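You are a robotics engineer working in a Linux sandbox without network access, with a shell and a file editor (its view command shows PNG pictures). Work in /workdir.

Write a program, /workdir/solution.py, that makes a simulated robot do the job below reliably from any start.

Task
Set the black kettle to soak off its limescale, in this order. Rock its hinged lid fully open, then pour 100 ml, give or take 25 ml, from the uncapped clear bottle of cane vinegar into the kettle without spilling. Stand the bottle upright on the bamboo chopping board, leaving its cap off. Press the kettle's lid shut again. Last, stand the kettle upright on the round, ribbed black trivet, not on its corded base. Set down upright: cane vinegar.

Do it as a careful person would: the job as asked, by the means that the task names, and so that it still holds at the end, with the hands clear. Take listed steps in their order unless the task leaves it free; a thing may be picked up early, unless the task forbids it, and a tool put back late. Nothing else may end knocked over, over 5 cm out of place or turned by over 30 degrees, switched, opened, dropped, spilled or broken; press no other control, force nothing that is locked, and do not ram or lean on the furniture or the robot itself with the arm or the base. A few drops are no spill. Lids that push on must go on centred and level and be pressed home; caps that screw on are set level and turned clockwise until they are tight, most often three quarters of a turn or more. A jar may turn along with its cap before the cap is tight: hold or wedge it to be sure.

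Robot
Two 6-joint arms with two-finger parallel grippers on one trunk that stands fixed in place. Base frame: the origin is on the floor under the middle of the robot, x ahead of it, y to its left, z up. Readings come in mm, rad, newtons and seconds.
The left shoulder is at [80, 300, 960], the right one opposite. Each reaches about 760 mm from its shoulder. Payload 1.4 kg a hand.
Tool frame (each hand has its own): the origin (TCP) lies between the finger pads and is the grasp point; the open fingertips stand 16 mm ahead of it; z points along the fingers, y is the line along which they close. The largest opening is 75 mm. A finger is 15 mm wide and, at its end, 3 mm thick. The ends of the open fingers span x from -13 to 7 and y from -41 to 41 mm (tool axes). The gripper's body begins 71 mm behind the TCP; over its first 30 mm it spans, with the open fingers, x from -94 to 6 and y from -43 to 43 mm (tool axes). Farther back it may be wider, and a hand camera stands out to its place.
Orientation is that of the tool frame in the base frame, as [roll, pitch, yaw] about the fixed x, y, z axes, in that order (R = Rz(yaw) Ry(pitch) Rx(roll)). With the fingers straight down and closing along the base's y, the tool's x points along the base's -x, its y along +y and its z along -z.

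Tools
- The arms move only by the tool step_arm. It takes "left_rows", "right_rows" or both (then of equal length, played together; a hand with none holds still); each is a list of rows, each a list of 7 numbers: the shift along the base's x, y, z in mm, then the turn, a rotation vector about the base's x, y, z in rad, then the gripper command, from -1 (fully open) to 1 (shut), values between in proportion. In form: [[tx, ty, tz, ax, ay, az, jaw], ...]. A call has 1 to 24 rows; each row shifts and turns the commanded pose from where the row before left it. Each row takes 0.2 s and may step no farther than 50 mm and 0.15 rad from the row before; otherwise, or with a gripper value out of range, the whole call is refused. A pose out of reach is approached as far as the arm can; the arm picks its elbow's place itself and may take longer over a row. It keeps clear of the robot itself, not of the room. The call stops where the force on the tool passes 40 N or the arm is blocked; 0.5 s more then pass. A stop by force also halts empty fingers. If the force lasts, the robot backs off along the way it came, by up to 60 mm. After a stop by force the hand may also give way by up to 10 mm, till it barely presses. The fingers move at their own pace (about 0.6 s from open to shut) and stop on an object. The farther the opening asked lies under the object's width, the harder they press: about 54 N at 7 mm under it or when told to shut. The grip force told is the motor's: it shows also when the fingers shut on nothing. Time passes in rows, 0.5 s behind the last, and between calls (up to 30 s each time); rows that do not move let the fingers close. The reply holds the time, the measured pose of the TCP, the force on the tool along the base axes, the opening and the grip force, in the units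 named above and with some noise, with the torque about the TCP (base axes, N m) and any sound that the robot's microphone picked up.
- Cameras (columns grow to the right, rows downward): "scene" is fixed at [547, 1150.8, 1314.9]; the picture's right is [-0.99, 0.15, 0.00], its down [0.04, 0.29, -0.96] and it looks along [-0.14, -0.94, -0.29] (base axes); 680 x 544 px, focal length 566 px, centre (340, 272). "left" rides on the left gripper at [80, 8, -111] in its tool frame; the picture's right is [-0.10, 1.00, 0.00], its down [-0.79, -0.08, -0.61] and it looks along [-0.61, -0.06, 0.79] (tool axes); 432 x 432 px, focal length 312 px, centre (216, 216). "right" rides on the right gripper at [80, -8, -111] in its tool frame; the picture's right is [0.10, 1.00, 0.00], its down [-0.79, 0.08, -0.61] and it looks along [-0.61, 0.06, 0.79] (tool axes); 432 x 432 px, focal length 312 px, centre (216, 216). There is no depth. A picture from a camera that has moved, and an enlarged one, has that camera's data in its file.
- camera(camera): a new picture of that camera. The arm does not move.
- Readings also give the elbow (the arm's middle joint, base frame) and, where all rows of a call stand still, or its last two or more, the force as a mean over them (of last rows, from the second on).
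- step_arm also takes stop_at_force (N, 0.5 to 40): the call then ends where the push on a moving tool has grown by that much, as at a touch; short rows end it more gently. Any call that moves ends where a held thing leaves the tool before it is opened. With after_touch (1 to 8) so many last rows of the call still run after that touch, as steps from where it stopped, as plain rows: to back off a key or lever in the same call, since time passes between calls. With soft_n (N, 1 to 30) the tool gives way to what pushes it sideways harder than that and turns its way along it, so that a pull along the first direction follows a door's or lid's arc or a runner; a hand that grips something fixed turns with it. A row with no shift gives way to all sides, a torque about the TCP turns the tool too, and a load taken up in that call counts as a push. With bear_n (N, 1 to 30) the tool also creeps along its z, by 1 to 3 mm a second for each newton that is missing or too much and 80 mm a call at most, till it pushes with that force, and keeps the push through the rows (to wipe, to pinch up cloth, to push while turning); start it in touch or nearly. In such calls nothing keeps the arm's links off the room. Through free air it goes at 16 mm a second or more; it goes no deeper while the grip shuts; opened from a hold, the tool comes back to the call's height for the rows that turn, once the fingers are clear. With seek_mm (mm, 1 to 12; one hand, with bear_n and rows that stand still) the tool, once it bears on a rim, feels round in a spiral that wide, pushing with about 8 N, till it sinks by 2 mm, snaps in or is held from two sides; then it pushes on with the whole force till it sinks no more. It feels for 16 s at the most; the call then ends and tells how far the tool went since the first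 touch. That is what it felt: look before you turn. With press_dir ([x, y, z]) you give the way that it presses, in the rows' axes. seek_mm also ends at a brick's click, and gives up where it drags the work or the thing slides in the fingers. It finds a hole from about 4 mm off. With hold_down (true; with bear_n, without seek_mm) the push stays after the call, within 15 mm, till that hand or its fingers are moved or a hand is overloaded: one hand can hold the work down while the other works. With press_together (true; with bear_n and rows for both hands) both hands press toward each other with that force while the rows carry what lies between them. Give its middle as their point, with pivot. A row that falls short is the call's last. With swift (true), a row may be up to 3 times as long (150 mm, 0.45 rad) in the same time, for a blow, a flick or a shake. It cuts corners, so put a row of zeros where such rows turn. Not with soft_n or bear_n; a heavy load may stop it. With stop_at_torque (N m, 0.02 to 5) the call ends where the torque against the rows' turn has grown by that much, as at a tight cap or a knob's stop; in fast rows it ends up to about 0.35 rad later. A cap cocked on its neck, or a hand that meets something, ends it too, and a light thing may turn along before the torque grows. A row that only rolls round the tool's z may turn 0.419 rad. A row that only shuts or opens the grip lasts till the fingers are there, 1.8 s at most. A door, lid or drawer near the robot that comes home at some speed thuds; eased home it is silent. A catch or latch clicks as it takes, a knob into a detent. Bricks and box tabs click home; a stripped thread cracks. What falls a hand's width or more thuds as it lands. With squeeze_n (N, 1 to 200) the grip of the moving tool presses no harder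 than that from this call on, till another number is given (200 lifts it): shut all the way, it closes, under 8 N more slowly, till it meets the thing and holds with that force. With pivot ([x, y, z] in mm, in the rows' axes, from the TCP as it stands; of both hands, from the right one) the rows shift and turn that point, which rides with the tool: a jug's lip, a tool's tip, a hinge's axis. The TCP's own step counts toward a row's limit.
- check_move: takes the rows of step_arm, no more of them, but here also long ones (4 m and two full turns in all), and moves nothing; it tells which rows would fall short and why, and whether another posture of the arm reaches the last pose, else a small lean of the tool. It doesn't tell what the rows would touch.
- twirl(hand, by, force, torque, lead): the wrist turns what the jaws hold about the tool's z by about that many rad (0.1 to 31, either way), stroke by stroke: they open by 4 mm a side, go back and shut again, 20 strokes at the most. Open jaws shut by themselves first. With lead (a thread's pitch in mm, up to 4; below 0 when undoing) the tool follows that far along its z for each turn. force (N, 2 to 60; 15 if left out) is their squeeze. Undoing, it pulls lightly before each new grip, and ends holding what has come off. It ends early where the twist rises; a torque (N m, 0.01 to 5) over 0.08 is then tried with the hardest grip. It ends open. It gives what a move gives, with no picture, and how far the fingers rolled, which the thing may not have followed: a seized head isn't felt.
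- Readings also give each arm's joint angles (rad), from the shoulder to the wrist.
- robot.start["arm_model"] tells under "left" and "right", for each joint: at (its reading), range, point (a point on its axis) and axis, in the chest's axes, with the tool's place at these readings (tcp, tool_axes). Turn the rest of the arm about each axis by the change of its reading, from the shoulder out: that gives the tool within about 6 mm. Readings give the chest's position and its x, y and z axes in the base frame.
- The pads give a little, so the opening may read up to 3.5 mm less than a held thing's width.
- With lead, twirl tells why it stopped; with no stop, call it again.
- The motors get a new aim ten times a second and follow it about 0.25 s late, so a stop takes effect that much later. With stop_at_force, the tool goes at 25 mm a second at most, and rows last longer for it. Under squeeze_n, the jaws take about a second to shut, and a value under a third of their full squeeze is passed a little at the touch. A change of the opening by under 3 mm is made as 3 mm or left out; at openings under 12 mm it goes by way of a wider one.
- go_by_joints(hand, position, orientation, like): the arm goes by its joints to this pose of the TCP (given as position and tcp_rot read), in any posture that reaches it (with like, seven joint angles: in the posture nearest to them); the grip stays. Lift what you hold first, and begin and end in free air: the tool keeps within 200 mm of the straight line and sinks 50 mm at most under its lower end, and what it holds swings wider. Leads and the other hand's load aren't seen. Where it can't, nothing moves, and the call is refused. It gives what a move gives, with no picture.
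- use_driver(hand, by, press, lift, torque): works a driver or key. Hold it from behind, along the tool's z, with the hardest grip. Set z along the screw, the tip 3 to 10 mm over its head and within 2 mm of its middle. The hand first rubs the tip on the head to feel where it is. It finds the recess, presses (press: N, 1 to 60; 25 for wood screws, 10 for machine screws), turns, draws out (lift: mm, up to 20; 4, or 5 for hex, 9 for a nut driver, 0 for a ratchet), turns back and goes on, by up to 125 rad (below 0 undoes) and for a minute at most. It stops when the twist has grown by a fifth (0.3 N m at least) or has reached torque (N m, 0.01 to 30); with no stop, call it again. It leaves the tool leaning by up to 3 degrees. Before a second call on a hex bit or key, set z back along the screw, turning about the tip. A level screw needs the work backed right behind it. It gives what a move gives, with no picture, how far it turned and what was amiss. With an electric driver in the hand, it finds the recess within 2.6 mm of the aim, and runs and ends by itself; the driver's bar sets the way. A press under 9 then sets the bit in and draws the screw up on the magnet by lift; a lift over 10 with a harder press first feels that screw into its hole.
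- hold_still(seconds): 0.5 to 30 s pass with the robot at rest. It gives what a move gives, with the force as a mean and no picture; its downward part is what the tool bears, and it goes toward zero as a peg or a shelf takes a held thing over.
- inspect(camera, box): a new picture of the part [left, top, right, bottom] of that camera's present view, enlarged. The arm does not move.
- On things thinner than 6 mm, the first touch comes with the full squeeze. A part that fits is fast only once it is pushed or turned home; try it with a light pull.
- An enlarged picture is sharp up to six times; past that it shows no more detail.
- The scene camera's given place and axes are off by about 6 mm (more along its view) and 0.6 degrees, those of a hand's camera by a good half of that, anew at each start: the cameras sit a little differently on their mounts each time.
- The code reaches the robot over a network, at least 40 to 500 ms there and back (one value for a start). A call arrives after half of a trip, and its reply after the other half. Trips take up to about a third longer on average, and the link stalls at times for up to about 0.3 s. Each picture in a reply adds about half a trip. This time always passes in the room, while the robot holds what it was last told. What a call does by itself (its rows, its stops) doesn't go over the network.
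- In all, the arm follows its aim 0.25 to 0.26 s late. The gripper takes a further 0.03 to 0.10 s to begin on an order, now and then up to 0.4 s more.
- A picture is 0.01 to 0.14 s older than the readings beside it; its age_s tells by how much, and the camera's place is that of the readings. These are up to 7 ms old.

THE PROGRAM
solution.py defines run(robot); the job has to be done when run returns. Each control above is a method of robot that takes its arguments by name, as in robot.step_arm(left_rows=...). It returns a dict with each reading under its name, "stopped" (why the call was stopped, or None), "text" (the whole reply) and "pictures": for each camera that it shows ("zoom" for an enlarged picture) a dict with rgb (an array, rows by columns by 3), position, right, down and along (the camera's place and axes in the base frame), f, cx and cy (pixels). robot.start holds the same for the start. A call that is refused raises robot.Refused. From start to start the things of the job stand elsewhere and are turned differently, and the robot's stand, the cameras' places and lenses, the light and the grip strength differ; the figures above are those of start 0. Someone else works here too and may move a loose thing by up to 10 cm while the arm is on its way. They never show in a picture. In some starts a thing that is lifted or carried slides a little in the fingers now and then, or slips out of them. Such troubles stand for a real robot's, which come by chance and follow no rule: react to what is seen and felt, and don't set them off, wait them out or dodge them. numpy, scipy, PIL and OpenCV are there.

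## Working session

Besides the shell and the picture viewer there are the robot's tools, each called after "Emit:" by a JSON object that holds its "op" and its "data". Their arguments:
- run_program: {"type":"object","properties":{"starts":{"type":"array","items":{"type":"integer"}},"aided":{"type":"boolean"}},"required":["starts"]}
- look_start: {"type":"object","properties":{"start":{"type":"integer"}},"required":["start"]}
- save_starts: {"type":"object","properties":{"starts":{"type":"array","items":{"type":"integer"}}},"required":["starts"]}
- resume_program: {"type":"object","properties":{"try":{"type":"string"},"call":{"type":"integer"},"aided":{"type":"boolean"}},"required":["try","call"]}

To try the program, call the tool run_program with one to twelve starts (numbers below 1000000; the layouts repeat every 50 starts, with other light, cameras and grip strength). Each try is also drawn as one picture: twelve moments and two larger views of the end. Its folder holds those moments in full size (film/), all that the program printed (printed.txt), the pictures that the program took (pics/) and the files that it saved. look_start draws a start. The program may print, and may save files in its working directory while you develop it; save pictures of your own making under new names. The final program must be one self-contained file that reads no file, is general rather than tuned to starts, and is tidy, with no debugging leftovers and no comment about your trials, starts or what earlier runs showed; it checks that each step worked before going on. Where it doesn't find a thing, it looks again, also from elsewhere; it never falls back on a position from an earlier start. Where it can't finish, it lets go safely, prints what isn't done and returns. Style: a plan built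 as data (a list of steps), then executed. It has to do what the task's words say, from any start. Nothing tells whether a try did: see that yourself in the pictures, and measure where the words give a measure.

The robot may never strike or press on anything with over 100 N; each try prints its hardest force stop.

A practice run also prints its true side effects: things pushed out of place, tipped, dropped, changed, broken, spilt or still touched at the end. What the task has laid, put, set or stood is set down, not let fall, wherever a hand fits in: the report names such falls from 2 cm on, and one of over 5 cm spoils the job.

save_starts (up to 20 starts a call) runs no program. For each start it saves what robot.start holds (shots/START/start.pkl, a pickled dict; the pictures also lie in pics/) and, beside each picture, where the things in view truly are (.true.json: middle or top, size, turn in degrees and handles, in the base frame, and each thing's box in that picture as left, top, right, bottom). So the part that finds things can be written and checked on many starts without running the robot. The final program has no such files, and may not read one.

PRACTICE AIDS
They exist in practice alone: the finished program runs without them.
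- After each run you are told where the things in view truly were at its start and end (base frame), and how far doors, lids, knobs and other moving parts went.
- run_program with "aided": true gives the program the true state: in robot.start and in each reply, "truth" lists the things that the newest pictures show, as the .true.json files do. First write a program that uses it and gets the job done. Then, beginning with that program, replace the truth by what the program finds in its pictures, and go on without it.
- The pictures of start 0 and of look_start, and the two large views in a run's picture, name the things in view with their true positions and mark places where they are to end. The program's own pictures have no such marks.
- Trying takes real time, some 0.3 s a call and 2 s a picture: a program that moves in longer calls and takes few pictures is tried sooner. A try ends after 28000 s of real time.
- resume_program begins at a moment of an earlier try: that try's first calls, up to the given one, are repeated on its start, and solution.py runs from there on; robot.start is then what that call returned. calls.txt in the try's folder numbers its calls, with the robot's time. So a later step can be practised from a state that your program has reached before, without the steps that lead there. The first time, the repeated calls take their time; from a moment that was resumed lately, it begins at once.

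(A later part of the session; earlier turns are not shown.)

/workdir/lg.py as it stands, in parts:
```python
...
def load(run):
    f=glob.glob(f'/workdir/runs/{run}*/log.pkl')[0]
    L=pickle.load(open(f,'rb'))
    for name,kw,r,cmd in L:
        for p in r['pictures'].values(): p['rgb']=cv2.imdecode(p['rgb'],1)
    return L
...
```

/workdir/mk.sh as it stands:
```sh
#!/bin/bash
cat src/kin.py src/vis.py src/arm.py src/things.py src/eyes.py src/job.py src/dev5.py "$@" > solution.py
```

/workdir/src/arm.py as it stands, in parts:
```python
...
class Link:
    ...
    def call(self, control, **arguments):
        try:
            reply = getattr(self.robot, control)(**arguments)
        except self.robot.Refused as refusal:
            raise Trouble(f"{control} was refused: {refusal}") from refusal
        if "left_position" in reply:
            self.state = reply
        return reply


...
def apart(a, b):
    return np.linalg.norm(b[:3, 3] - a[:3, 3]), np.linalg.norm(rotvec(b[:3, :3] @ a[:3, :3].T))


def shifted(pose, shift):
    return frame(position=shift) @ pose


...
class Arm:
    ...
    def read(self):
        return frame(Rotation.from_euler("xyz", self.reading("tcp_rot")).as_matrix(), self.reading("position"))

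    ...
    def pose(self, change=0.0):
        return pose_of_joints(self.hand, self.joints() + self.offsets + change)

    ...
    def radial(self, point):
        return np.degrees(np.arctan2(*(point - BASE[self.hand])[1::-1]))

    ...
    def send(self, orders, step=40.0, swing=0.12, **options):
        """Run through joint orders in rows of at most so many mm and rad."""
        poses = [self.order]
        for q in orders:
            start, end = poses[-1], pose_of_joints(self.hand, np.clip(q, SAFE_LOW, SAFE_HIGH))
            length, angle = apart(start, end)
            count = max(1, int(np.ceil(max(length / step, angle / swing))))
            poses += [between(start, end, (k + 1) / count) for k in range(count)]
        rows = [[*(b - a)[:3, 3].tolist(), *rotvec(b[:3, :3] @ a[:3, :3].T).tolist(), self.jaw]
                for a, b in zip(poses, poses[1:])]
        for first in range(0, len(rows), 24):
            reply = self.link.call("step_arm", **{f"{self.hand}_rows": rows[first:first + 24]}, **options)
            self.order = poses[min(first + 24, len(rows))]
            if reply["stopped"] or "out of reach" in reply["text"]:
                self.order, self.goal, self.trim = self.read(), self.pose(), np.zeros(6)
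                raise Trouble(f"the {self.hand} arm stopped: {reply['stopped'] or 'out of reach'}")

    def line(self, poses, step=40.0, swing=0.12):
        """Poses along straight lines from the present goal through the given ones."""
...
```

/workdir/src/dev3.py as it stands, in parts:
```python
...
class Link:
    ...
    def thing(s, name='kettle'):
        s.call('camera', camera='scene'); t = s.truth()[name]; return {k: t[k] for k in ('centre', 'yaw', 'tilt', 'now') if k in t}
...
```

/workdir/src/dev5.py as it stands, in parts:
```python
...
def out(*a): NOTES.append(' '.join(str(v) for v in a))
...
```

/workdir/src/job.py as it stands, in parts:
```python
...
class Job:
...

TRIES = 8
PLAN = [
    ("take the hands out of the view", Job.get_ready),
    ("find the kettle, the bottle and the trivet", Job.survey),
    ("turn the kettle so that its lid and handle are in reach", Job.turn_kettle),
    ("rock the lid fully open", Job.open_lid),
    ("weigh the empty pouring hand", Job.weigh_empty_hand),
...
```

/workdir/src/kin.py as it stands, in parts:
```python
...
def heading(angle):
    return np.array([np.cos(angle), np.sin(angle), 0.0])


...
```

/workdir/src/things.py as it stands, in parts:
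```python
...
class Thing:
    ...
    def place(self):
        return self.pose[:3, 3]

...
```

```bash
cd /workdir && python3 - <<'E'
def sub(f,a,b):
    s=open(f).read(); assert s.count(a)==1,(f,a,s.count(a)); open(f,'w').write(s.replace(a,b))
sub('src/arm.py','''        except self.robot.Refused as refusal:
''','''        except self.robot.Refused as refusal:
            with contextlib.suppress(self.robot.Refused):
                self.state = self.robot.hold_still(seconds=0.5)
''')
sub('src/arm.py','''            reply = self.link.call("step_arm", **{f"{self.hand}_rows": rows[first:first + 24]}, **options)
''','''            try:
                reply = self.link.call("step_arm", **{f"{self.hand}_rows": rows[first:first + 24]}, **options)
            except Trouble:
                self.order = min(poses[first:first + 25], key=lambda pose: np.dot(apart(pose, self.read()), (1, 200)))
                self.goal = self.pose()
                raise
''')
sub('src/job.py','TRIES = 8','TRIES = 10')
E
cat > c17.py <<'E'
import pickle,glob,numpy as np
for f in sorted(glob.glob('runs/*/log.pkl')):
    try: L=pickle.load(open(f,'rb'))
    except Exception as e: continue
    last={}; ev=[]
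    for i,(n,kw,r,c) in enumerate(L):
        for x in r.get('truth') or []:
            if 'centre' not in x or 'lid' in x['name'] or 'switch' in x['name']: continue
            p=np.array(x['centre']); k=x['name']
            if k in last and np.linalg.norm(p-last[k][0])>12:
                j=last[k][1]; shut=any(min(L[m][2].get('left_finger_gap',75),L[m][2].get('right_finger_gap',75))<70 for m in range(j,i+1))
                if not shut or k not in('kettle','cane vinegar bottle'): ev.append((k,j,i,(p-last[k][0]).round().tolist()))
            last[k]=(p,i)
    if last: print(f.split('/')[1],len(L),ev)
E
python3 c17.py | grep -v '\[\]$'; python3 c17.py | wc -l
```

```text
004_start0 29 [('lime', 17, 22, [22.0, 38.0, -1.0]), ('lime', 22, 22, [-22.0, -38.0, 1.0]), ('lime', 22, 23, [22.0, 38.0, -1.0]), ('lime', 23, 23, [-22.0, -38.0, 1.0]), ('lime', 23, 24, [22.0, 38.0, -1.0]), ('lime', 24, 24, [-22.0, -38.0, 1.0]), ('lime', 24, 25, [22.0, 38.0, -1.0]), ('lime', 25, 25, [-22.0, -38.0, 1.0]), ('lime', 25, 26, [22.0, 38.0, -1.0]), ('lime', 26, 26, [-22.0, -38.0, 1.0]), ('lime', 26, 27, [22.0, 38.0, -1.0]), ('lime', 27, 27, [-22.0, -38.0, 1.0]), ('lime', 27, 28, [22.0, 38.0, -1.0]), ('lime', 28, 28, [-22.0, -38.0, 1.0])]
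005_start1 17 [('lime', 13, 13, [-22.0, -38.0, 1.0]), ('lime', 13, 14, [22.0, 38.0, -1.0]), ('lime', 14, 14, [-22.0, -38.0, 1.0]), ('lime', 14, 15, [22.0, 38.0, -1.0]), ('lime', 15, 15, [-22.0, -38.0, 1.0]), ('lime', 15, 16, [22.0, 38.0, -1.0]), ('lime', 16, 16, [-22.0, -38.0, 1.0])]
005_start10 17 [('lime', 13, 13, [-22.0, -38.0, 1.0]), ('lime', 13, 14, [22.0, 38.0, -1.0]), ('lime', 14, 14, [-22.0, -38.0, 1.0]), ('lime', 14, 15, [22.0, 38.0, -1.0]), ('lime', 15, 15, [-22.0, -38.0, 1.0]), ('lime', 15, 16, [22.0, 38.0, -1.0]), ('lime', 16, 16, [-22.0, -38.0, 1.0])]
005_start2 17 [('lime', 13, 13, [22.0, 38.0, -1.0]), ('lime', 13, 14, [-22.0, -38.0, 1.0]), ('lime', 14, 14, [22.0, 38.0, -1.0]), ('lime', 15, 15, [-22.0, -38.0, 1.0]), ('red onion', 15, 15, [72.0, 69.0, -1.0]), ('lime', 15, 16, [22.0, 38.0, -1.0]), ('lime', 16, 16, [-22.0, -38.0, 1.0]), ('red onion', 15, 16, [-72.0, -69.0, 1.0]), ('red onion', 16, 16, [72.0, 69.0, -1.0])]
005_start3 17 [('lime', 13, 13, [22.0, 38.0, -1.0]), ('red onion', 13, 13, [72.0, 69.0, -1.0]), ('lime', 13, 14, [-22.0, -38.0, 1.0]), ('lime', 14, 14, [22.0, 38.0, -1.0]), ('red onion', 13, 14, [-72.0, -69.0, 1.0]), ('red onion', 14, 14, [72.0, 69.0, -1.0]), ('lime', 14, 15, [-22.0, -38.0, 1.0]), ('lime', 15, 15, [22.0, 38.0, -1.0]), ('red onion', 14, 15, [-72.0, -69.0, 1.0]), ('red onion', 15, 15, [72.0, 69.0, -1.0]), ('red onion', 15, 15, [0.0, -65.0, 3.0]), ('lime', 15, 16, [-22.0, -38.0, 1.0]), ('lime', 16, 16, [22.0, 38.0, -1.0]), ('red onion', 15, 16, [-72.0, -4.0, -2.0]), ('red onion', 16, 16, [72.0, 69.0, -1.0]), ('red onion', 16, 16, [0.0, -65.0, 3.0])]
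005_start8 17 [('lime', 13, 13, [-22.0, -38.0, 1.0]), ('lime', 13, 14, [22.0, 38.0, -1.0]), ('lime', 14, 14, [-22.0, -38.0, 1.0]), ('lime', 14, 15, [22.0, 38.0, -1.0]), ('lime', 15, 15, [-22.0, -38.0, 1.0]), ('red onion', 15, 15, [72.0, 69.0, -1.0]), ('lime', 15, 16, [22.0, 38.0, -1.0]), ('lime', 16, 16, [-22.0, -38.0, 1.0]), ('red onion', 15, 16, [-72.0, -69.0, 1.0]), ('red onion', 16, 16, [72.0, 69.0, -1.0])]
005_start9 17 [('lime', 12, 13, [22.0, 38.0, -1.0]), ('lime', 15, 15, [-22.0, -38.0, 1.0]), ('lime', 15, 16, [22.0, 38.0, -1.0]), ('lime', 16, 16, [-22.0, -38.0, 1.0])]
006_start0 44 [('red onion', 12, 12, [72.0, 4.0, 2.0]), ('red onion', 12, 13, [-72.0, -4.0, -2.0]), ('red onion', 13, 13, [72.0, 4.0, 2.0]), ('red onion', 13, 14, [-72.0, -4.0, -2.0]), ('red onion', 14, 14, [72.0, 4.0, 2.0]), ('red onion', 14, 15, [-72.0, -4.0, -2.0]), ('red onion', 15, 15, [72.0, 4.0, 2.0]), ('red onion', 15, 16, [-72.0, -4.0, -2.0]), ('red onion', 16, 16, [72.0, 4.0, 2.0]), ('red onion', 16, 17, [-72.0, -4.0, -2.0]), ('red onion', 17, 17, [72.0, 4.0, 2.0]), ('red onion', 17, 18, [-72.0, -4.0, -2.0]), ('red onion', 18, 18, [72.0, 4.0, 2.0]), ('red onion', 18, 19, [-72.0, -4.0, -2.0]), ('red onion', 19, 19, [72.0, 4.0, 2.0]), ('red onion', 19, 20, [-72.0, -4.0, -2.0]), ('red onion', 20, 20, [72.0, 4.0, 2.0]), ('red onion', 20, 21, [-72.0, -4.0, -2.0]), ('red onion', 21, 21, [72.0, 4.0, 2.0]), ('red onion', 21, 22, [-72.0, -4.0, -2.0]), ('red onion', 22, 22, [72.0, 4.0, 2.0]), ('red onion', 22, 23, [-72.0, -4.0, -2.0]), ('red onion', 23, 23, [72.0, 4.0, 2.0]), ('red onion', 23, 24, [-72.0, -4.0, -2.0]), ('red onion', 24, 24, [72.0, 4.0, 2.0]), ('red onion', 24, 25, [-72.0, -4.0, -2.0]), ('red onion', 25, 25, [72.0, 4.0, 2.0]), ('red onion', 25, 26, [-72.0, -4.0, -2.0]), ('red onion',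 26, 26, [72.0, 4.0, 2.0]), ('red onion', 26, 27, [-72.0, -4.0, -2.0]), ('lime', 27, 27, [22.0, 38.0, -1.0]), ('lime', 27, 28, [-22.0, -38.0, 1.0]), ('lime', 28, 28, [22.0, 38.0, -1.0]), ('lime', 28, 29, [-22.0, -38.0, 1.0]), ('lime', 29, 29, [22.0, 38.0, -1.0]), ('lime', 29, 30, [-22.0, -38.0, 1.0]), ('lime', 30, 30, [22.0, 38.0, -1.0]), ('lime', 30, 31, [-22.0, -38.0, 1.0]), ('lime', 31, 31, [22.0, 38.0, -1.0]), ('lime', 31, 32, [-22.0, -38.0, 1.0]), ('lime', 32, 32, [22.0, 38.0, -1.0]), ('lime', 32, 33, [-22.0, -38.0, 1.0]), ('lime', 33, 33, [22.0, 38.0, -1.0]), ('lime', 33, 34, [-22.0, -38.0, 1.0]), ('lime', 34, 34, [22.0, 38.0, -1.0]), ('lime', 34, 35, [-22.0, -38.0, 1.0]), ('lime', 35, 35, [22.0, 38.0, -1.0]), ('lime', 35, 36, [-22.0, -38.0, 1.0]), ('lime', 36, 36, [22.0, 38.0, -1.0]), ('lime', 36, 37, [-22.0, -38.0, 1.0]), ('lime', 37, 37, [22.0, 38.0, -1.0]), ('lime', 37, 38, [-22.0, -38.0, 1.0])]
007_start0 104 [('red onion', 44, 44, [72.0, 4.0, 2.0]), ('red onion', 44, 45, [-72.0, -4.0, -2.0]), ('red onion', 45, 45, [72.0, 4.0, 2.0]), ('red onion', 45, 46, [-72.0, -4.0, -2.0]), ('red onion', 46, 46, [72.0, 4.0, 2.0]), ('red onion', 46, 47, [-72.0, -4.0, -2.0]), ('red onion', 47, 47, [72.0, 4.0, 2.0]), ('red onion', 47, 48, [-72.0, -4.0, -2.0]), ('red onion', 48, 48, [72.0, 4.0, 2.0]), ('red onion', 48, 49, [-72.0, -4.0, -2.0]), ('red onion', 49, 49, [72.0, 4.0, 2.0]), ('red onion', 49, 50, [-72.0, -4.0, -2.0]), ('red onion', 50, 50, [72.0, 4.0, 2.0]), ('red onion', 50, 51, [-72.0, -4.0, -2.0]), ('red onion', 51, 51, [72.0, 4.0, 2.0]), ('red onion', 51, 52, [-72.0, -4.0, -2.0]), ('red onion', 52, 52, [72.0, 4.0, 2.0]), ('red onion', 52, 53, [-72.0, -4.0, -2.0]), ('red onion', 53, 53, [72.0, 4.0, 2.0]), ('red onion', 53, 54, [-72.0, -4.0, -2.0]), ('red onion', 54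, 54, [72.0, 4.0, 2.0]), ('red onion', 54, 55, [-72.0, -4.0, -2.0]), ('red onion', 55, 55, [72.0, 4.0, 2.0]), ('red onion', 55, 56, [-72.0, -4.0, -2.0]), ('red onion', 56, 56, [72.0, 4.0, 2.0]), ('red onion', 56, 57, [-72.0, -4.0, -2.0]), ('red onion', 57, 57, [72.0, 4.0, 2.0]), ('red onion', 57, 58, [-72.0, -4.0, -2.0]), ('red onion', 58, 58, [72.0, 4.0, 2.0]), ('red onion', 58, 59, [-72.0, -4.0, -2.0]), ('red onion', 59, 59, [72.0, 4.0, 2.0]), ('red onion', 59, 60, [-72.0, -4.0, -2.0]), ('red onion', 60, 60, [72.0, 4.0, 2.0]), ('red onion', 60, 61, [-72.0, -4.0, -2.0]), ('red onion', 61, 61, [72.0, 4.0, 2.0]), ('red onion', 61, 62, [-72.0, -4.0, -2.0]), ('red onion', 62, 62, [72.0, 4.0, 2.0]), ('red onion', 62, 63, [-72.0, -4.0, -2.0]), ('red onion', 63, 63, [72.0, 4.0, 2.0]), ('red onion', 63, 64, [-72.0, -4.0, -2.0]), ('red onion', 64, 64, [72.0, 4.0, 2.0]), ('red onion', 64, 65, [-72.0, -4.0, -2.0]), ('red onion', 65, 65, [72.0, 4.0, 2.0]), ('red onion', 65, 66, [-72.0, -4.0, -2.0]), ('red onion', 66, 66, [72.0, 4.0, 2.0]), ('red onion', 66, 67, [-72.0, -4.0, -2.0]), ('red onion', 67, 67, [72.0, 4.0, 2.0]), ('red onion', 67, 68, [-72.0, -4.0, -2.0]), ('red onion', 68, 68, [72.0, 4.0, 2.0]), ('red onion', 68, 69, [-72.0, -4.0, -2.0]), ('red onion', 69, 69, [72.0, 4.0, 2.0]), ('red onion', 69, 70, [-72.0, -4.0, -2.0]), ('red onion', 70, 70, [72.0, 4.0, 2.0]), ('red onion', 70, 71, [-72.0, -4.0, -2.0]), ('red onion', 71, 71, [72.0, 4.0, 2.0]), ('red onion', 71, 72, [-72.0, -4.0, -2.0]), ('lime', 72, 72, [22.0, 38.0, -1.0]), ('lime', 72, 73, [-22.0, -38.0, 1.0]), ('lime', 73, 73, [22.0, 38.0, -1.0]), ('lime', 73, 74, [-22.0, -38.0, 1.0]), ('lime', 74, 74, [22.0, 38.0, -1.0]), ('lime', 74, 75, [-22.0, -38.0, 1.0]), ('lime', 75, 75, [22.0, 38.0, -1.0]), ('lime', 75, 76, [-22.0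, -38.0, 1.0]), ('lime', 76, 76, [22.0, 38.0, -1.0]), ('lime', 76, 77, [-22.0, -38.0, 1.0]), ('red onion', 77, 77, [72.0, 4.0, 2.0]), ('red onion', 77, 78, [-72.0, -4.0, -2.0]), ('red onion', 78, 78, [72.0, 4.0, 2.0]), ('red onion', 78, 79, [-72.0, -4.0, -2.0]), ('red onion', 79, 79, [72.0, 4.0, 2.0]), ('red onion', 79, 80, [-72.0, -4.0, -2.0]), ('red onion', 80, 80, [72.0, 4.0, 2.0]), ('red onion', 80, 81, [-72.0, -4.0, -2.0]), ('red onion', 81, 81, [72.0, 4.0, 2.0]), ('red onion', 81, 82, [-72.0, -4.0, -2.0]), ('red onion', 82, 82, [72.0, 4.0, 2.0]), ('red onion', 82, 83, [-72.0, -4.0, -2.0]), ('lime', 83, 83, [22.0, 38.0, -1.0]), ('lime', 83, 84, [-22.0, -38.0, 1.0]), ('lime', 84, 84, [22.0, 38.0, -1.0]), ('lime', 84, 85, [-22.0, -38.0, 1.0]), ('lime', 85, 85, [22.0, 38.0, -1.0]), ('lime', 85, 86, [-22.0, -38.0, 1.0]), ('lime', 86, 86, [22.0, 38.0, -1.0]), ('lime', 86, 87, [-22.0, -38.0, 1.0]), ('lime', 87, 87, [22.0, 38.0, -1.0]), ('lime', 87, 88, [-22.0, -38.0, 1.0]), ('lime', 88, 88, [22.0, 38.0, -1.0]), ('lime', 88, 89, [-22.0, -38.0, 1.0]), ('red onion', 89, 89, [72.0, 4.0, 2.0]), ('red onion', 89, 90, [-72.0, -4.0, -2.0]), ('red onion', 90, 90, [72.0, 4.0, 2.0]), ('red onion', 90, 91, [-72.0, -4.0, -2.0]), ('red onion', 91, 91, [72.0, 4.0, 2.0]), ('red onion', 91, 92, [-72.0, -4.0, -2.0]), ('red onion', 92, 92, [72.0, 4.0, 2.0]), ('red onion', 92, 93, [-72.0, -4.0, -2.0]), ('red onion', 93, 93, [72.0, 4.0, 2.0]), ('red onion', 93, 94, [-72.0, -4.0, -2.0]), ('lime', 94, 94, [22.0, 38.0, -1.0]), ('lime', 94, 95, [-22.0, -38.0, 1.0]), ('lime', 95, 95, [22.0, 38.0, -1.0]), ('lime', 95, 96, [-22.0, -38.0, 1.0]), ('lime', 96, 96, [22.0, 38.0, -1.0]), ('lime', 96, 97, [-22.0, -38.0, 1.0]), ('lime', 97, 97, [22.0, 38.0, -1.0]), ('lime', 97, 98, [-22.0, -38.0, 1.0]), ('lime',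 98, 98, [22.0, 38.0, -1.0]), ('lime', 98, 99, [-22.0, -38.0, 1.0]), ('lime', 99, 99, [22.0, 38.0, -1.0]), ('lime', 99, 100, [-22.0, -38.0, 1.0]), ('lime', 100, 100, [22.0, 38.0, -1.0]), ('lime', 100, 101, [-22.0, -38.0, 1.0]), ('lime', 101, 101, [22.0, 38.0, -1.0]), ('lime', 101, 102, [-22.0, -38.0, 1.0]), ('red onion', 102, 102, [72.0, 4.0, 2.0]), ('red onion', 102, 103, [-72.0, -4.0, -2.0]), ('red onion', 103, 103, [72.0, 4.0, 2.0])]
008_start0 57 [('lime', 7, 7, [22.0, 38.0, -1.0]), ('red onion', 7, 7, [72.0, 4.0, 2.0]), ('red onion', 7, 7, [0.0, 65.0, -3.0]), ('red onion', 7, 8, [-72.0, -69.0, 1.0]), ('lime', 7, 8, [-22.0, -38.0, 1.0]), ('lime', 8, 8, [22.0, 38.0, -1.0]), ('red onion', 8, 8, [72.0, 4.0, 2.0]), ('red onion', 8, 9, [-72.0, -4.0, -2.0]), ('lime', 8, 9, [-22.0, -38.0, 1.0]), ('lime', 9, 9, [22.0, 38.0, -1.0]), ('red onion', 9, 9, [72.0, 4.0, 2.0]), ('red onion', 9, 10, [-72.0, -4.0, -2.0]), ('lime', 9, 10, [-22.0, -38.0, 1.0]), ('lime', 10, 10, [22.0, 38.0, -1.0]), ('red onion', 10, 10, [72.0, 4.0, 2.0]), ('red onion', 10, 11, [-72.0, -4.0, -2.0]), ('lime', 10, 11, [-22.0, -38.0, 1.0]), ('lime', 11, 11, [22.0, 38.0, -1.0]), ('red onion', 11, 11, [72.0, 4.0, 2.0]), ('red onion', 11, 12, [-72.0, -4.0, -2.0]), ('lime', 11, 12, [-22.0, -38.0, 1.0]), ('lime', 12, 12, [22.0, 38.0, -1.0]), ('red onion', 12, 12, [72.0, 4.0, 2.0]), ('red onion', 12, 13, [-72.0, -4.0, -2.0]), ('lime', 12, 13, [-22.0, -38.0, 1.0]), ('lime', 13, 13, [22.0, 38.0, -1.0]), ('red onion', 13, 13, [72.0, 4.0, 2.0]), ('red onion', 13, 14, [-72.0, -4.0, -2.0]), ('lime', 13, 14, [-22.0, -38.0, 1.0]), ('lime', 14, 14, [22.0, 38.0, -1.0]), ('red onion', 14, 14, [72.0, 4.0, 2.0]), ('red onion', 14, 15, [-72.0, -4.0, -2.0]), ('lime', 14, 15, [-22.0, -38.0, 1.0]), ('lime', 15, 15, [22.0, 38.0, -1.0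]), ('red onion', 15, 15, [72.0, 4.0, 2.0]), ('red onion', 15, 16, [-72.0, -4.0, -2.0]), ('lime', 15, 16, [-22.0, -38.0, 1.0]), ('lime', 16, 16, [22.0, 38.0, -1.0]), ('red onion', 16, 16, [72.0, 4.0, 2.0]), ('red onion', 16, 17, [-72.0, -4.0, -2.0]), ('lime', 16, 17, [-22.0, -38.0, 1.0]), ('lime', 17, 17, [22.0, 38.0, -1.0]), ('red onion', 17, 17, [72.0, 4.0, 2.0]), ('red onion', 17, 18, [-72.0, -4.0, -2.0]), ('lime', 17, 18, [-22.0, -38.0, 1.0]), ('lime', 18, 18, [22.0, 38.0, -1.0]), ('red onion', 18, 18, [72.0, 4.0, 2.0]), ('red onion', 18, 19, [-72.0, -4.0, -2.0]), ('lime', 18, 19, [-22.0, -38.0, 1.0]), ('lime', 19, 19, [22.0, 38.0, -1.0]), ('red onion', 19, 19, [72.0, 4.0, 2.0]), ('red onion', 19, 20, [-72.0, -4.0, -2.0]), ('lime', 19, 20, [-22.0, -38.0, 1.0]), ('lime', 20, 20, [22.0, 38.0, -1.0]), ('red onion', 20, 20, [72.0, 4.0, 2.0]), ('lime', 20, 21, [-22.0, -38.0, 1.0]), ('red onion', 20, 21, [-72.0, -4.0, -2.0]), ('lime', 21, 21, [22.0, 38.0, -1.0]), ('red onion', 21, 21, [72.0, 4.0, 2.0]), ('red onion', 21, 21, [0.0, 65.0, -3.0]), ('lime', 21, 22, [-22.0, -38.0, 1.0]), ('red onion', 21, 22, [-72.0, -69.0, 1.0]), ('lime', 22, 22, [22.0, 38.0, -1.0]), ('red onion', 22, 22, [72.0, 4.0, 2.0]), ('red onion', 22, 22, [0.0, 65.0, -3.0]), ('lime', 22, 23, [-22.0, -38.0, 1.0]), ('red onion', 22, 23, [-72.0, -69.0, 1.0]), ('lime', 23, 23, [22.0, 38.0, -1.0]), ('red onion', 23, 23, [72.0, 4.0, 2.0]), ('red onion', 23, 23, [0.0, 65.0, -3.0]), ('lime', 23, 24, [-22.0, -38.0, 1.0]), ('red onion', 23, 24, [-72.0, -69.0, 1.0]), ('lime', 24, 24, [22.0, 38.0, -1.0]), ('red onion', 24, 24, [72.0, 4.0, 2.0]), ('red onion', 24, 24, [0.0, 65.0, -3.0]), ('red onion', 24, 25, [-72.0, -69.0, 1.0]), ('lime', 24, 25, [-22.0, -38.0, 1.0]), ('lime', 25, 25, [22.0, 38.0, -1.0]), ('red onion',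 25, 25, [72.0, 4.0, 2.0]), ('red onion', 25, 26, [-72.0, -4.0, -2.0]), ('lime', 25, 26, [-22.0, -38.0, 1.0]), ('lime', 26, 26, [22.0, 38.0, -1.0]), ('red onion', 26, 26, [72.0, 4.0, 2.0]), ('red onion', 26, 27, [-72.0, -4.0, -2.0]), ('lime', 26, 27, [-22.0, -38.0, 1.0]), ('lime', 27, 27, [22.0, 38.0, -1.0]), ('red onion', 27, 27, [72.0, 4.0, 2.0]), ('red onion', 27, 28, [-72.0, -4.0, -2.0]), ('lime', 27, 28, [-22.0, -38.0, 1.0]), ('lime', 28, 28, [22.0, 38.0, -1.0]), ('red onion', 28, 28, [72.0, 4.0, 2.0]), ('red onion', 28, 29, [-72.0, -4.0, -2.0]), ('lime', 28, 29, [-22.0, -38.0, 1.0]), ('lime', 29, 29, [22.0, 38.0, -1.0]), ('red onion', 29, 29, [72.0, 4.0, 2.0]), ('red onion', 29, 30, [-72.0, -4.0, -2.0]), ('lime', 29, 30, [-22.0, -38.0, 1.0]), ('lime', 30, 30, [22.0, 38.0, -1.0]), ('red onion', 30, 30, [72.0, 4.0, 2.0]), ('red onion', 30, 31, [-72.0, -4.0, -2.0]), ('lime', 30, 31, [-22.0, -38.0, 1.0]), ('lime', 31, 31, [22.0, 38.0, -1.0]), ('red onion', 31, 31, [72.0, 4.0, 2.0]), ('red onion', 31, 32, [-72.0, -4.0, -2.0]), ('lime', 31, 32, [-22.0, -38.0, 1.0]), ('lime', 32, 32, [22.0, 38.0, -1.0]), ('red onion', 32, 32, [72.0, 4.0, 2.0]), ('red onion', 32, 33, [-72.0, -4.0, -2.0]), ('lime', 32, 33, [-22.0, -38.0, 1.0]), ('lime', 33, 33, [22.0, 38.0, -1.0]), ('red onion', 33, 33, [72.0, 4.0, 2.0]), ('red onion', 33, 34, [-72.0, -4.0, -2.0]), ('lime', 33, 34, [-22.0, -38.0, 1.0]), ('lime', 34, 34, [22.0, 38.0, -1.0]), ('red onion', 34, 34, [72.0, 4.0, 2.0]), ('red onion', 34, 35, [-72.0, -4.0, -2.0]), ('lime', 34, 35, [-22.0, -38.0, 1.0]), ('lime', 35, 35, [22.0, 38.0, -1.0]), ('red onion', 35, 35, [72.0, 4.0, 2.0]), ('red onion', 35, 35, [0.0, 65.0, -3.0]), ('red onion', 35, 36, [-72.0, -69.0, 1.0]), ('lime', 35, 36, [-22.0, -38.0, 1.0]), ('lime', 36, 36, [22.0, 38.0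, -1.0]), ('red onion', 36, 36, [72.0, 4.0, 2.0]), ('red onion', 36, 37, [-72.0, -4.0, -2.0]), ('lime', 36, 37, [-22.0, -38.0, 1.0]), ('lime', 37, 37, [22.0, 38.0, -1.0]), ('red onion', 37, 37, [72.0, 4.0, 2.0]), ('lime', 37, 38, [-22.0, -38.0, 1.0]), ('red onion', 37, 38, [-72.0, -4.0, -2.0]), ('lime', 38, 38, [22.0, 38.0, -1.0]), ('red onion', 38, 38, [72.0, 4.0, 2.0]), ('red onion', 38, 42, [-72.0, -4.0, -2.0]), ('lime', 38, 42, [-22.0, -38.0, 1.0]), ('lime', 43, 43, [22.0, 38.0, -1.0]), ('lime', 43, 44, [-22.0, -38.0, 1.0]), ('lime', 44, 44, [22.0, 38.0, -1.0]), ('lime', 44, 45, [-22.0, -38.0, 1.0]), ('lime', 45, 45, [22.0, 38.0, -1.0]), ('lime', 45, 46, [-22.0, -38.0, 1.0]), ('lime', 46, 46, [22.0, 38.0, -1.0]), ('lime', 46, 47, [-22.0, -38.0, 1.0]), ('lime', 47, 47, [22.0, 38.0, -1.0]), ('lime', 47, 48, [-22.0, -38.0, 1.0]), ('lime', 48, 48, [22.0, 38.0, -1.0]), ('lime', 48, 49, [-22.0, -38.0, 1.0]), ('lime', 49, 49, [22.0, 38.0, -1.0]), ('lime', 49, 50, [-22.0, -38.0, 1.0]), ('lime', 50, 50, [22.0, 38.0, -1.0]), ('lime', 50, 51, [-22.0, -38.0, 1.0]), ('lime', 51, 51, [22.0, 38.0, -1.0]), ('lime', 51, 52, [-22.0, -38.0, 1.0]), ('lime', 52, 52, [22.0, 38.0, -1.0]), ('lime', 52, 53, [-22.0, -38.0, 1.0]), ('lime', 53, 53, [22.0, 38.0, -1.0]), ('lime', 53, 54, [-22.0, -38.0, 1.0]), ('lime', 54, 54, [22.0, 38.0, -1.0]), ('lime', 54, 55, [-22.0, -38.0, 1.0]), ('lime', 55, 55, [22.0, 38.0, -1.0]), ('lime', 55, 56, [-22.0, -38.0, 1.0])]
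< truncated lines 11-56 >
...]), ('red onion', 163, 163, [0.0, -65.0, 3.0]), ('lime', 163, 164, [-22.0, -38.0, 1.0]), ('lime', 164, 164, [22.0, 38.0, -1.0]), ('red onion', 163, 164, [-72.0, -4.0, -2.0]), ('red onion', 164, 164, [72.0, 69.0, -1.0]), ('red onion', 164, 164, [0.0, -65.0, 3.0]), ('lime', 164, 165, [-22.0, -38.0, 1.0]), ('lime', 165, 165, [22.0, 38.0, -1.0]), ('red onion', 164, 165, [-72.0, -4.0, -2.0]), ('red onion', 165, 165, [72.0, 69.0, -1.0]), ('red onion', 165, 165, [0.0, -65.0, 3.0]), ('lime', 165, 166, [-22.0, -38.0, 1.0]), ('lime', 166, 166, [22.0, 38.0, -1.0]), ('red onion', 165, 166, [-72.0, -4.0, -2.0]), ('red onion', 166, 166, [72.0, 69.0, -1.0]), ('red onion', 166, 166, [0.0, -65.0, 3.0]), ('lime', 166, 167, [-22.0, -38.0, 1.0]), ('lime', 167, 167, [22.0, 38.0, -1.0]), ('red onion', 166, 167, [-72.0, -4.0, -2.0]), ('red onion', 167, 167, [72.0, 69.0, -1.0]), ('red onion', 167, 167, [0.0, -65.0, 3.0]), ('lime', 167, 168, [-22.0, -38.0, 1.0]), ('lime', 168, 168, [22.0, 38.0, -1.0]), ('red onion', 167, 168, [-72.0, -4.0, -2.0]), ('red onion', 168, 168, [72.0, 69.0, -1.0]), ('red onion', 168, 168, [0.0, -65.0, 3.0]), ('lime', 168, 169, [-22.0, -38.0, 1.0]), ('lime', 169, 169, [22.0, 38.0, -1.0]), ('red onion', 168, 169, [-72.0, -4.0, -2.0]), ('red onion', 169, 169, [72.0, 69.0, -1.0]), ('red onion', 169, 169, [0.0, -65.0, 3.0]), ('lime', 169, 170, [-22.0, -38.0, 1.0]), ('lime', 170, 170, [22.0, 38.0, -1.0]), ('red onion', 169, 170, [-72.0, -4.0, -2.0]), ('red onion', 170, 170, [72.0, 69.0, -1.0]), ('red onion', 170, 170, [0.0, -65.0, 3.0]), ('lime', 170, 171, [-22.0, -38.0, 1.0]), ('lime', 171, 171, [22.0, 38.0, -1.0]), ('red onion', 170, 171, [-72.0, -4.0, -2.0]), ('red onion', 171, 171, [72.0, 69.0, -1.0]), ('red onion', 171, 171, [0.0, -65.0, 3.0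]), ('lime', 171, 172, [-22.0, -38.0, 1.0]), ('red onion', 171, 172, [-72.0, -4.0, -2.0]), ('lime', 172, 172, [22.0, 38.0, -1.0]), ('red onion', 172, 172, [72.0, 4.0, 2.0]), ('red onion', 172, 172, [0.0, 65.0, -3.0]), ('lime', 172, 173, [-22.0, -38.0, 1.0]), ('red onion', 172, 173, [-72.0, -69.0, 1.0]), ('lime', 173, 173, [22.0, 38.0, -1.0]), ('red onion', 173, 173, [72.0, 4.0, 2.0]), ('red onion', 173, 173, [0.0, 65.0, -3.0]), ('lime', 173, 177, [-22.0, -38.0, 1.0]), ('lime', 177, 177, [22.0, 38.0, -1.0]), ('red onion', 173, 177, [-72.0, -69.0, 1.0]), ('lime', 177, 178, [-22.0, -38.0, 1.0]), ('lime', 178, 178, [22.0, 38.0, -1.0]), ('lime', 178, 179, [-22.0, -38.0, 1.0]), ('lime', 179, 179, [22.0, 38.0, -1.0]), ('red onion', 179, 179, [72.0, 69.0, -1.0]), ('red onion', 179, 179, [0.0, -65.0, 3.0]), ('lime', 179, 180, [-22.0, -38.0, 1.0]), ('lime', 180, 180, [22.0, 38.0, -1.0]), ('red onion', 179, 180, [-72.0, -4.0, -2.0]), ('red onion', 180, 180, [72.0, 69.0, -1.0]), ('red onion', 180, 180, [0.0, -65.0, 3.0]), ('lime', 180, 181, [-22.0, -38.0, 1.0]), ('lime', 181, 181, [22.0, 38.0, -1.0]), ('red onion', 180, 181, [-72.0, -4.0, -2.0]), ('red onion', 181, 181, [72.0, 69.0, -1.0]), ('red onion', 181, 181, [0.0, -65.0, 3.0]), ('lime', 181, 182, [-22.0, -38.0, 1.0]), ('lime', 182, 182, [22.0, 38.0, -1.0]), ('red onion', 181, 182, [-72.0, -4.0, -2.0]), ('red onion', 182, 182, [72.0, 69.0, -1.0]), ('red onion', 182, 182, [0.0, -65.0, 3.0]), ('lime', 182, 183, [-22.0, -38.0, 1.0]), ('lime', 183, 183, [22.0, 38.0, -1.0]), ('red onion', 182, 183, [-72.0, -4.0, -2.0]), ('red onion', 183, 183, [72.0, 69.0, -1.0]), ('red onion', 183, 183, [0.0, -65.0, 3.0]), ('lime', 183, 184, [-22.0, -38.0, 1.0]), ('lime', 184, 184, [22.0, 38.0, -1.0]), ('red onion', 183, 184, [-72.0, -4.0, -2.0]),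 ('red onion', 184, 184, [72.0, 69.0, -1.0]), ('red onion', 184, 184, [0.0, -65.0, 3.0]), ('lime', 184, 185, [-22.0, -38.0, 1.0]), ('lime', 185, 185, [22.0, 38.0, -1.0]), ('red onion', 184, 185, [-72.0, -4.0, -2.0]), ('red onion', 185, 185, [72.0, 69.0, -1.0]), ('red onion', 185, 185, [0.0, -65.0, 3.0]), ('lime', 185, 186, [-22.0, -38.0, 1.0]), ('lime', 186, 186, [22.0, 38.0, -1.0]), ('red onion', 185, 186, [-72.0, -4.0, -2.0]), ('red onion', 186, 186, [72.0, 69.0, -1.0]), ('red onion', 186, 186, [0.0, -65.0, 3.0]), ('lime', 186, 187, [-22.0, -38.0, 1.0]), ('lime', 187, 187, [22.0, 38.0, -1.0]), ('red onion', 186, 187, [-72.0, -4.0, -2.0]), ('red onion', 187, 187, [72.0, 69.0, -1.0]), ('red onion', 187, 187, [0.0, -65.0, 3.0]), ('lime', 187, 188, [-22.0, -38.0, 1.0]), ('lime', 188, 188, [22.0, 38.0, -1.0]), ('red onion', 187, 188, [-72.0, -4.0, -2.0]), ('red onion', 188, 188, [72.0, 69.0, -1.0]), ('red onion', 188, 188, [0.0, -65.0, 3.0]), ('lime', 188, 189, [-22.0, -38.0, 1.0]), ('lime', 189, 189, [22.0, 38.0, -1.0]), ('red onion', 188, 189, [-72.0, -4.0, -2.0]), ('red onion', 189, 189, [72.0, 69.0, -1.0]), ('red onion', 189, 189, [0.0, -65.0, 3.0]), ('lime', 189, 190, [-22.0, -38.0, 1.0]), ('lime', 190, 190, [22.0, 38.0, -1.0]), ('red onion', 189, 190, [-72.0, -4.0, -2.0]), ('red onion', 190, 190, [72.0, 69.0, -1.0]), ('red onion', 190, 190, [0.0, -65.0, 3.0]), ('lime', 190, 191, [-22.0, -38.0, 1.0]), ('lime', 191, 191, [22.0, 38.0, -1.0]), ('red onion', 190, 191, [-72.0, -4.0, -2.0]), ('red onion', 191, 191, [72.0, 69.0, -1.0]), ('red onion', 191, 191, [0.0, -65.0, 3.0]), ('lime', 191, 192, [-22.0, -38.0, 1.0]), ('lime', 192, 192, [22.0, 38.0, -1.0]), ('red onion', 191, 192, [-72.0, -4.0, -2.0]), ('red onion', 192, 192, [72.0, 69.0, -1.0]), ('red onion', 192, 192, [0.0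, -65.0, 3.0]), ('lime', 192, 193, [-22.0, -38.0, 1.0]), ('lime', 193, 193, [22.0, 38.0, -1.0]), ('red onion', 192, 193, [-72.0, -4.0, -2.0]), ('red onion', 193, 193, [72.0, 69.0, -1.0]), ('red onion', 193, 193, [0.0, -65.0, 3.0]), ('lime', 193, 194, [-22.0, -38.0, 1.0]), ('lime', 194, 194, [22.0, 38.0, -1.0]), ('red onion', 193, 194, [-72.0, -4.0, -2.0]), ('red onion', 194, 194, [72.0, 69.0, -1.0]), ('red onion', 194, 194, [0.0, -65.0, 3.0]), ('red onion', 194, 211, [-72.0, -4.0, -2.0]), ('lime', 194, 213, [-22.0, -38.0, 1.0]), ('red onion', 213, 213, [72.0, 4.0, 2.0]), ('lime', 213, 213, [22.0, 38.0, -1.0]), ('red onion', 213, 214, [-72.0, -4.0, -2.0]), ('lime', 213, 214, [-22.0, -38.0, 1.0]), ('red onion', 214, 214, [72.0, 4.0, 2.0]), ('lime', 214, 214, [22.0, 38.0, -1.0]), ('red onion', 214, 215, [-72.0, -4.0, -2.0]), ('lime', 214, 215, [-22.0, -38.0, 1.0]), ('red onion', 215, 215, [72.0, 4.0, 2.0]), ('lime', 215, 215, [22.0, 38.0, -1.0]), ('red onion', 215, 216, [-72.0, -4.0, -2.0]), ('lime', 215, 216, [-22.0, -38.0, 1.0]), ('red onion', 216, 216, [72.0, 4.0, 2.0]), ('lime', 216, 216, [22.0, 38.0, -1.0]), ('red onion', 216, 217, [-72.0, -4.0, -2.0]), ('lime', 216, 217, [-22.0, -38.0, 1.0]), ('red onion', 217, 217, [72.0, 4.0, 2.0]), ('lime', 217, 217, [22.0, 38.0, -1.0]), ('red onion', 217, 218, [-72.0, -4.0, -2.0]), ('lime', 217, 218, [-22.0, -38.0, 1.0]), ('lime', 218, 218, [22.0, 38.0, -1.0]), ('red onion', 218, 218, [72.0, 4.0, 2.0]), ('red onion', 218, 218, [0.0, 65.0, -3.0]), ('red onion', 218, 219, [-72.0, -69.0, 1.0]), ('lime', 218, 219, [-22.0, -38.0, 1.0]), ('lime', 219, 219, [22.0, 38.0, -1.0]), ('red onion', 219, 219, [72.0, 4.0, 2.0]), ('red onion', 219, 219, [0.0, 65.0, -3.0]), ('red onion', 219, 220, [-72.0, -69.0, 1.0]), ('lime', 219, 220, [-22.0, -38.0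, 1.0]), ('lime', 220, 220, [22.0, 38.0, -1.0]), ('red onion', 220, 220, [72.0, 4.0, 2.0]), ('red onion', 220, 220, [0.0, 65.0, -3.0]), ('red onion', 220, 221, [-72.0, -69.0, 1.0]), ('lime', 220, 221, [-22.0, -38.0, 1.0]), ('lime', 221, 221, [22.0, 38.0, -1.0]), ('red onion', 221, 221, [72.0, 4.0, 2.0]), ('red onion', 221, 221, [0.0, 65.0, -3.0]), ('red onion', 221, 222, [-72.0, -69.0, 1.0]), ('lime', 221, 222, [-22.0, -38.0, 1.0]), ('lime', 222, 222, [22.0, 38.0, -1.0]), ('red onion', 222, 222, [72.0, 4.0, 2.0]), ('red onion', 222, 222, [0.0, 65.0, -3.0]), ('red onion', 222, 223, [-72.0, -69.0, 1.0]), ('lime', 222, 223, [-22.0, -38.0, 1.0]), ('lime', 223, 223, [22.0, 38.0, -1.0]), ('red onion', 223, 223, [72.0, 4.0, 2.0]), ('red onion', 223, 223, [0.0, 65.0, -3.0]), ('red onion', 223, 224, [-72.0, -69.0, 1.0]), ('lime', 223, 224, [-22.0, -38.0, 1.0]), ('red onion', 224, 224, [72.0, 4.0, 2.0]), ('lime', 224, 224, [22.0, 38.0, -1.0]), ('red onion', 224, 225, [-72.0, -4.0, -2.0]), ('lime', 224, 225, [-22.0, -38.0, 1.0]), ('red onion', 225, 225, [72.0, 4.0, 2.0]), ('lime', 225, 225, [22.0, 38.0, -1.0]), ('red onion', 225, 226, [-72.0, -4.0, -2.0]), ('lime', 225, 226, [-22.0, -38.0, 1.0]), ('red onion', 226, 226, [72.0, 4.0, 2.0]), ('lime', 226, 226, [22.0, 38.0, -1.0]), ('red onion', 226, 226, [0.0, 65.0, -3.0]), ('red onion', 226, 227, [-72.0, -69.0, 1.0]), ('lime', 226, 227, [-22.0, -38.0, 1.0]), ('red onion', 227, 227, [72.0, 4.0, 2.0]), ('lime', 227, 227, [22.0, 38.0, -1.0]), ('red onion', 227, 227, [0.0, 65.0, -3.0]), ('red onion', 227, 228, [-72.0, -69.0, 1.0]), ('lime', 227, 228, [-22.0, -38.0, 1.0]), ('red onion', 228, 228, [72.0, 4.0, 2.0]), ('lime', 228, 228, [22.0, 38.0, -1.0]), ('red onion', 228, 228, [0.0, 65.0, -3.0]), ('red onion', 228, 229, [-72.0, -69.0, 1.0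]), ('lime', 228, 229, [-22.0, -38.0, 1.0]), ('red onion', 229, 229, [72.0, 4.0, 2.0]), ('lime', 229, 229, [22.0, 38.0, -1.0]), ('red onion', 229, 230, [-72.0, -4.0, -2.0]), ('lime', 229, 230, [-22.0, -38.0, 1.0]), ('red onion', 230, 230, [72.0, 4.0, 2.0]), ('lime', 230, 230, [22.0, 38.0, -1.0]), ('red onion', 230, 231, [-72.0, -4.0, -2.0]), ('lime', 230, 231, [-22.0, -38.0, 1.0]), ('red onion', 231, 231, [72.0, 4.0, 2.0]), ('lime', 231, 231, [22.0, 38.0, -1.0]), ('red onion', 231, 232, [-72.0, -4.0, -2.0]), ('lime', 231, 232, [-22.0, -38.0, 1.0]), ('lime', 232, 232, [22.0, 38.0, -1.0]), ('red onion', 232, 232, [72.0, 4.0, 2.0]), ('red onion', 232, 232, [0.0, 65.0, -3.0]), ('red onion', 232, 233, [-72.0, -69.0, 1.0]), ('lime', 232, 233, [-22.0, -38.0, 1.0]), ('lime', 233, 233, [22.0, 38.0, -1.0]), ('red onion', 233, 233, [72.0, 4.0, 2.0]), ('red onion', 233, 233, [0.0, 65.0, -3.0]), ('red onion', 233, 234, [-72.0, -69.0, 1.0]), ('lime', 233, 234, [-22.0, -38.0, 1.0]), ('lime', 234, 234, [22.0, 38.0, -1.0]), ('red onion', 234, 234, [72.0, 4.0, 2.0]), ('red onion', 234, 234, [0.0, 65.0, -3.0]), ('lime', 234, 235, [-22.0, -38.0, 1.0]), ('red onion', 234, 235, [-72.0, -69.0, 1.0]), ('lime', 235, 235, [22.0, 38.0, -1.0]), ('red onion', 235, 235, [72.0, 4.0, 2.0]), ('lime', 235, 236, [-22.0, -38.0, 1.0]), ('red onion', 235, 236, [-72.0, -4.0, -2.0]), ('lime', 236, 236, [22.0, 38.0, -1.0]), ('red onion', 236, 236, [72.0, 4.0, 2.0])]
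031_start53 10 [('lime', 0, 0, [22.0, 38.0, -1.0]), ('lime', 0, 1, [-22.0, -38.0, 1.0]), ('lime', 3, 3, [22.0, 38.0, -1.0]), ('red onion', 3, 3, [72.0, 4.0, 2.0]), ('red onion', 3, 4, [-72.0, -4.0, -2.0]), ('lime', 3, 4, [-22.0, -38.0, 1.0]), ('lime', 4, 4, [22.0, 38.0, -1.0]), ('red onion', 4, 4, [72.0, 4.0, 2.0]), ('red onion', 4, 5, [-72.0, -4.0, -2.0]), ('lime', 4, 5, [-22.0, -38.0, 1.0]), ('lime', 5, 5, [22.0, 38.0, -1.0]), ('red onion', 5, 5, [72.0, 4.0, 2.0]), ('red onion', 5, 6, [-72.0, -4.0, -2.0]), ('lime', 5, 6, [-22.0, -38.0, 1.0]), ('red onion', 6, 6, [72.0, 4.0, 2.0]), ('lime', 6, 6, [22.0, 38.0, -1.0]), ('red onion', 6, 6, [0.0, 65.0, -3.0]), ('red onion', 6, 7, [-72.0, -69.0, 1.0]), ('lime', 6, 7, [-22.0, -38.0, 1.0]), ('red onion', 7, 7, [72.0, 4.0, 2.0]), ('lime', 7, 7, [22.0, 38.0, -1.0]), ('red onion', 7, 7, [0.0, 65.0, -3.0]), ('red onion', 7, 8, [-72.0, -69.0, 1.0]), ('lime', 7, 8, [-22.0, -38.0, 1.0]), ('red onion', 8, 8, [72.0, 4.0, 2.0]), ('lime', 8, 8, [22.0, 38.0, -1.0]), ('red onion', 8, 8, [0.0, 65.0, -3.0]), ('red onion', 8, 9, [-72.0, -69.0, 1.0]), ('lime', 8, 9, [-22.0, -38.0, 1.0]), ('lime', 9, 9, [22.0, 38.0, -1.0]), ('red onion', 9, 9, [72.0, 4.0, 2.0]), ('red onion', 9, 9, [0.0, 65.0, -3.0])]
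032_start53 19 [('lime', 0, 0, [22.0, 38.0, -1.0]), ('lime', 0, 1, [-22.0, -38.0, 1.0]), ('lime', 3, 3, [22.0, 38.0, -1.0]), ('red onion', 3, 3, [72.0, 4.0, 2.0]), ('red onion', 3, 4, [-72.0, -4.0, -2.0]), ('lime', 3, 4, [-22.0, -38.0, 1.0]), ('lime', 4, 4, [22.0, 38.0, -1.0]), ('red onion', 4, 4, [72.0, 4.0, 2.0]), ('red onion', 4, 5, [-72.0, -4.0, -2.0]), ('lime', 4, 5, [-22.0, -38.0, 1.0]), ('lime', 5, 5, [22.0, 38.0, -1.0]), ('red onion', 5, 5, [72.0, 4.0, 2.0]), ('red onion', 5, 6, [-72.0, -4.0, -2.0]), ('lime', 5, 6, [-22.0, -38.0, 1.0]), ('red onion', 6, 6, [72.0, 4.0, 2.0]), ('lime', 6, 6, [22.0, 38.0, -1.0]), ('red onion', 6, 6, [0.0, 65.0, -3.0]), ('red onion', 6, 7, [-72.0, -69.0, 1.0]), ('lime', 6, 7, [-22.0, -38.0, 1.0]), ('red onion', 7, 7, [72.0, 4.0, 2.0]), ('lime', 7, 7, [22.0, 38.0, -1.0]), ('red onion', 7, 7, [0.0, 65.0, -3.0]), ('red onion', 7, 8, [-72.0, -69.0, 1.0]), ('lime', 7, 8, [-22.0, -38.0, 1.0]), ('red onion', 8, 8, [72.0, 4.0, 2.0]), ('lime', 8, 8, [22.0, 38.0, -1.0]), ('red onion', 8, 8, [0.0, 65.0, -3.0]), ('lime', 8, 9, [-22.0, -38.0, 1.0]), ('red onion', 8, 9, [-72.0, -69.0, 1.0]), ('lime', 9, 9, [22.0, 38.0, -1.0]), ('red onion', 9, 9, [72.0, 4.0, 2.0]), ('red onion', 9, 9, [0.0, 65.0, -3.0]), ('lime', 9, 10, [-22.0, -38.0, 1.0]), ('red onion', 9, 10, [-72.0, -69.0, 1.0]), ('lime', 10, 10, [22.0, 38.0, -1.0]), ('red onion', 10, 10, [72.0, 4.0, 2.0]), ('red onion', 10, 10, [0.0, 65.0, -3.0]), ('lime', 10, 11, [-22.0, -38.0, 1.0]), ('red onion', 10, 11, [-72.0, -69.0, 1.0]), ('lime', 11, 11, [22.0, 38.0, -1.0]), ('red onion', 11, 11, [72.0, 4.0, 2.0]), ('red onion', 11, 11, [0.0, 65.0, -3.0]), ('lime', 11, 12, [-22.0, -38.0, 1.0]), ('red onion', 11, 12, [-72.0, -69.0, 1.0]), ('lime', 12, 12, [22.0, 38.0, -1.0]), ('red onion', 12, 12, [72.0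, 4.0, 2.0]), ('red onion', 12, 12, [0.0, 65.0, -3.0]), ('lime', 12, 13, [-22.0, -38.0, 1.0]), ('red onion', 12, 13, [-72.0, -69.0, 1.0]), ('lime', 13, 13, [22.0, 38.0, -1.0]), ('red onion', 13, 13, [72.0, 4.0, 2.0]), ('red onion', 13, 13, [0.0, 65.0, -3.0])]
61
```

```bash
cd /workdir && sed -i "s/or 'switch' in x\['name'\]: continue/or 'switch' in x['name'] or x['name'] in ('lime','red onion'): continue/" c17.py && python3 c17.py | grep -v '\[\]$' | cut -c1-220 | head -20
```

```text
019_start0 182 [('cane vinegar bottle', 180, 181, [-14.0, 0.0, -2.0])]
025_start1 386 [('kettle', 181, 182, [-6.0, -12.0, 0.0]), ('kettle', 229, 230, [-13.0, -11.0, 0.0])]
```

```bash
cd /workdir && cat > cmd.py <<'E'
PLAN[:]=[p for p in PLAN if p[1] not in (Job.pour,Job.weigh_empty_hand)]
_reach=Job.reach; RNG=[None]; COUNT={}
def reach(self,arm,thing,grip,stops,jaw=-1.0):
    if RNG[0] is None: RNG[0]=np.random.default_rng(int(self.link.start['pictures']['scene']['rgb'].sum())%100000)
    k=traceback.extract_stack()[-3].name+traceback.extract_stack()[-2].name; COUNT[k]=COUNT.get(k,0)+1
    if COUNT[k]==1:
        a=np.radians(arm.radial(thing.place())+RNG[0].uniform(75,285)); d=heading(a)*RNG[0].choice([25,40,60,100])
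        out('CORRUPT',self.link.n,k,d.round()); thing.pose=shifted(thing.pose,d); grip=shifted(grip,d)
    return _reach(self,arm,thing,grip,stops,jaw)
Job.reach=reach
E
./mk.sh cmd.py
```

```text
(no output)
```

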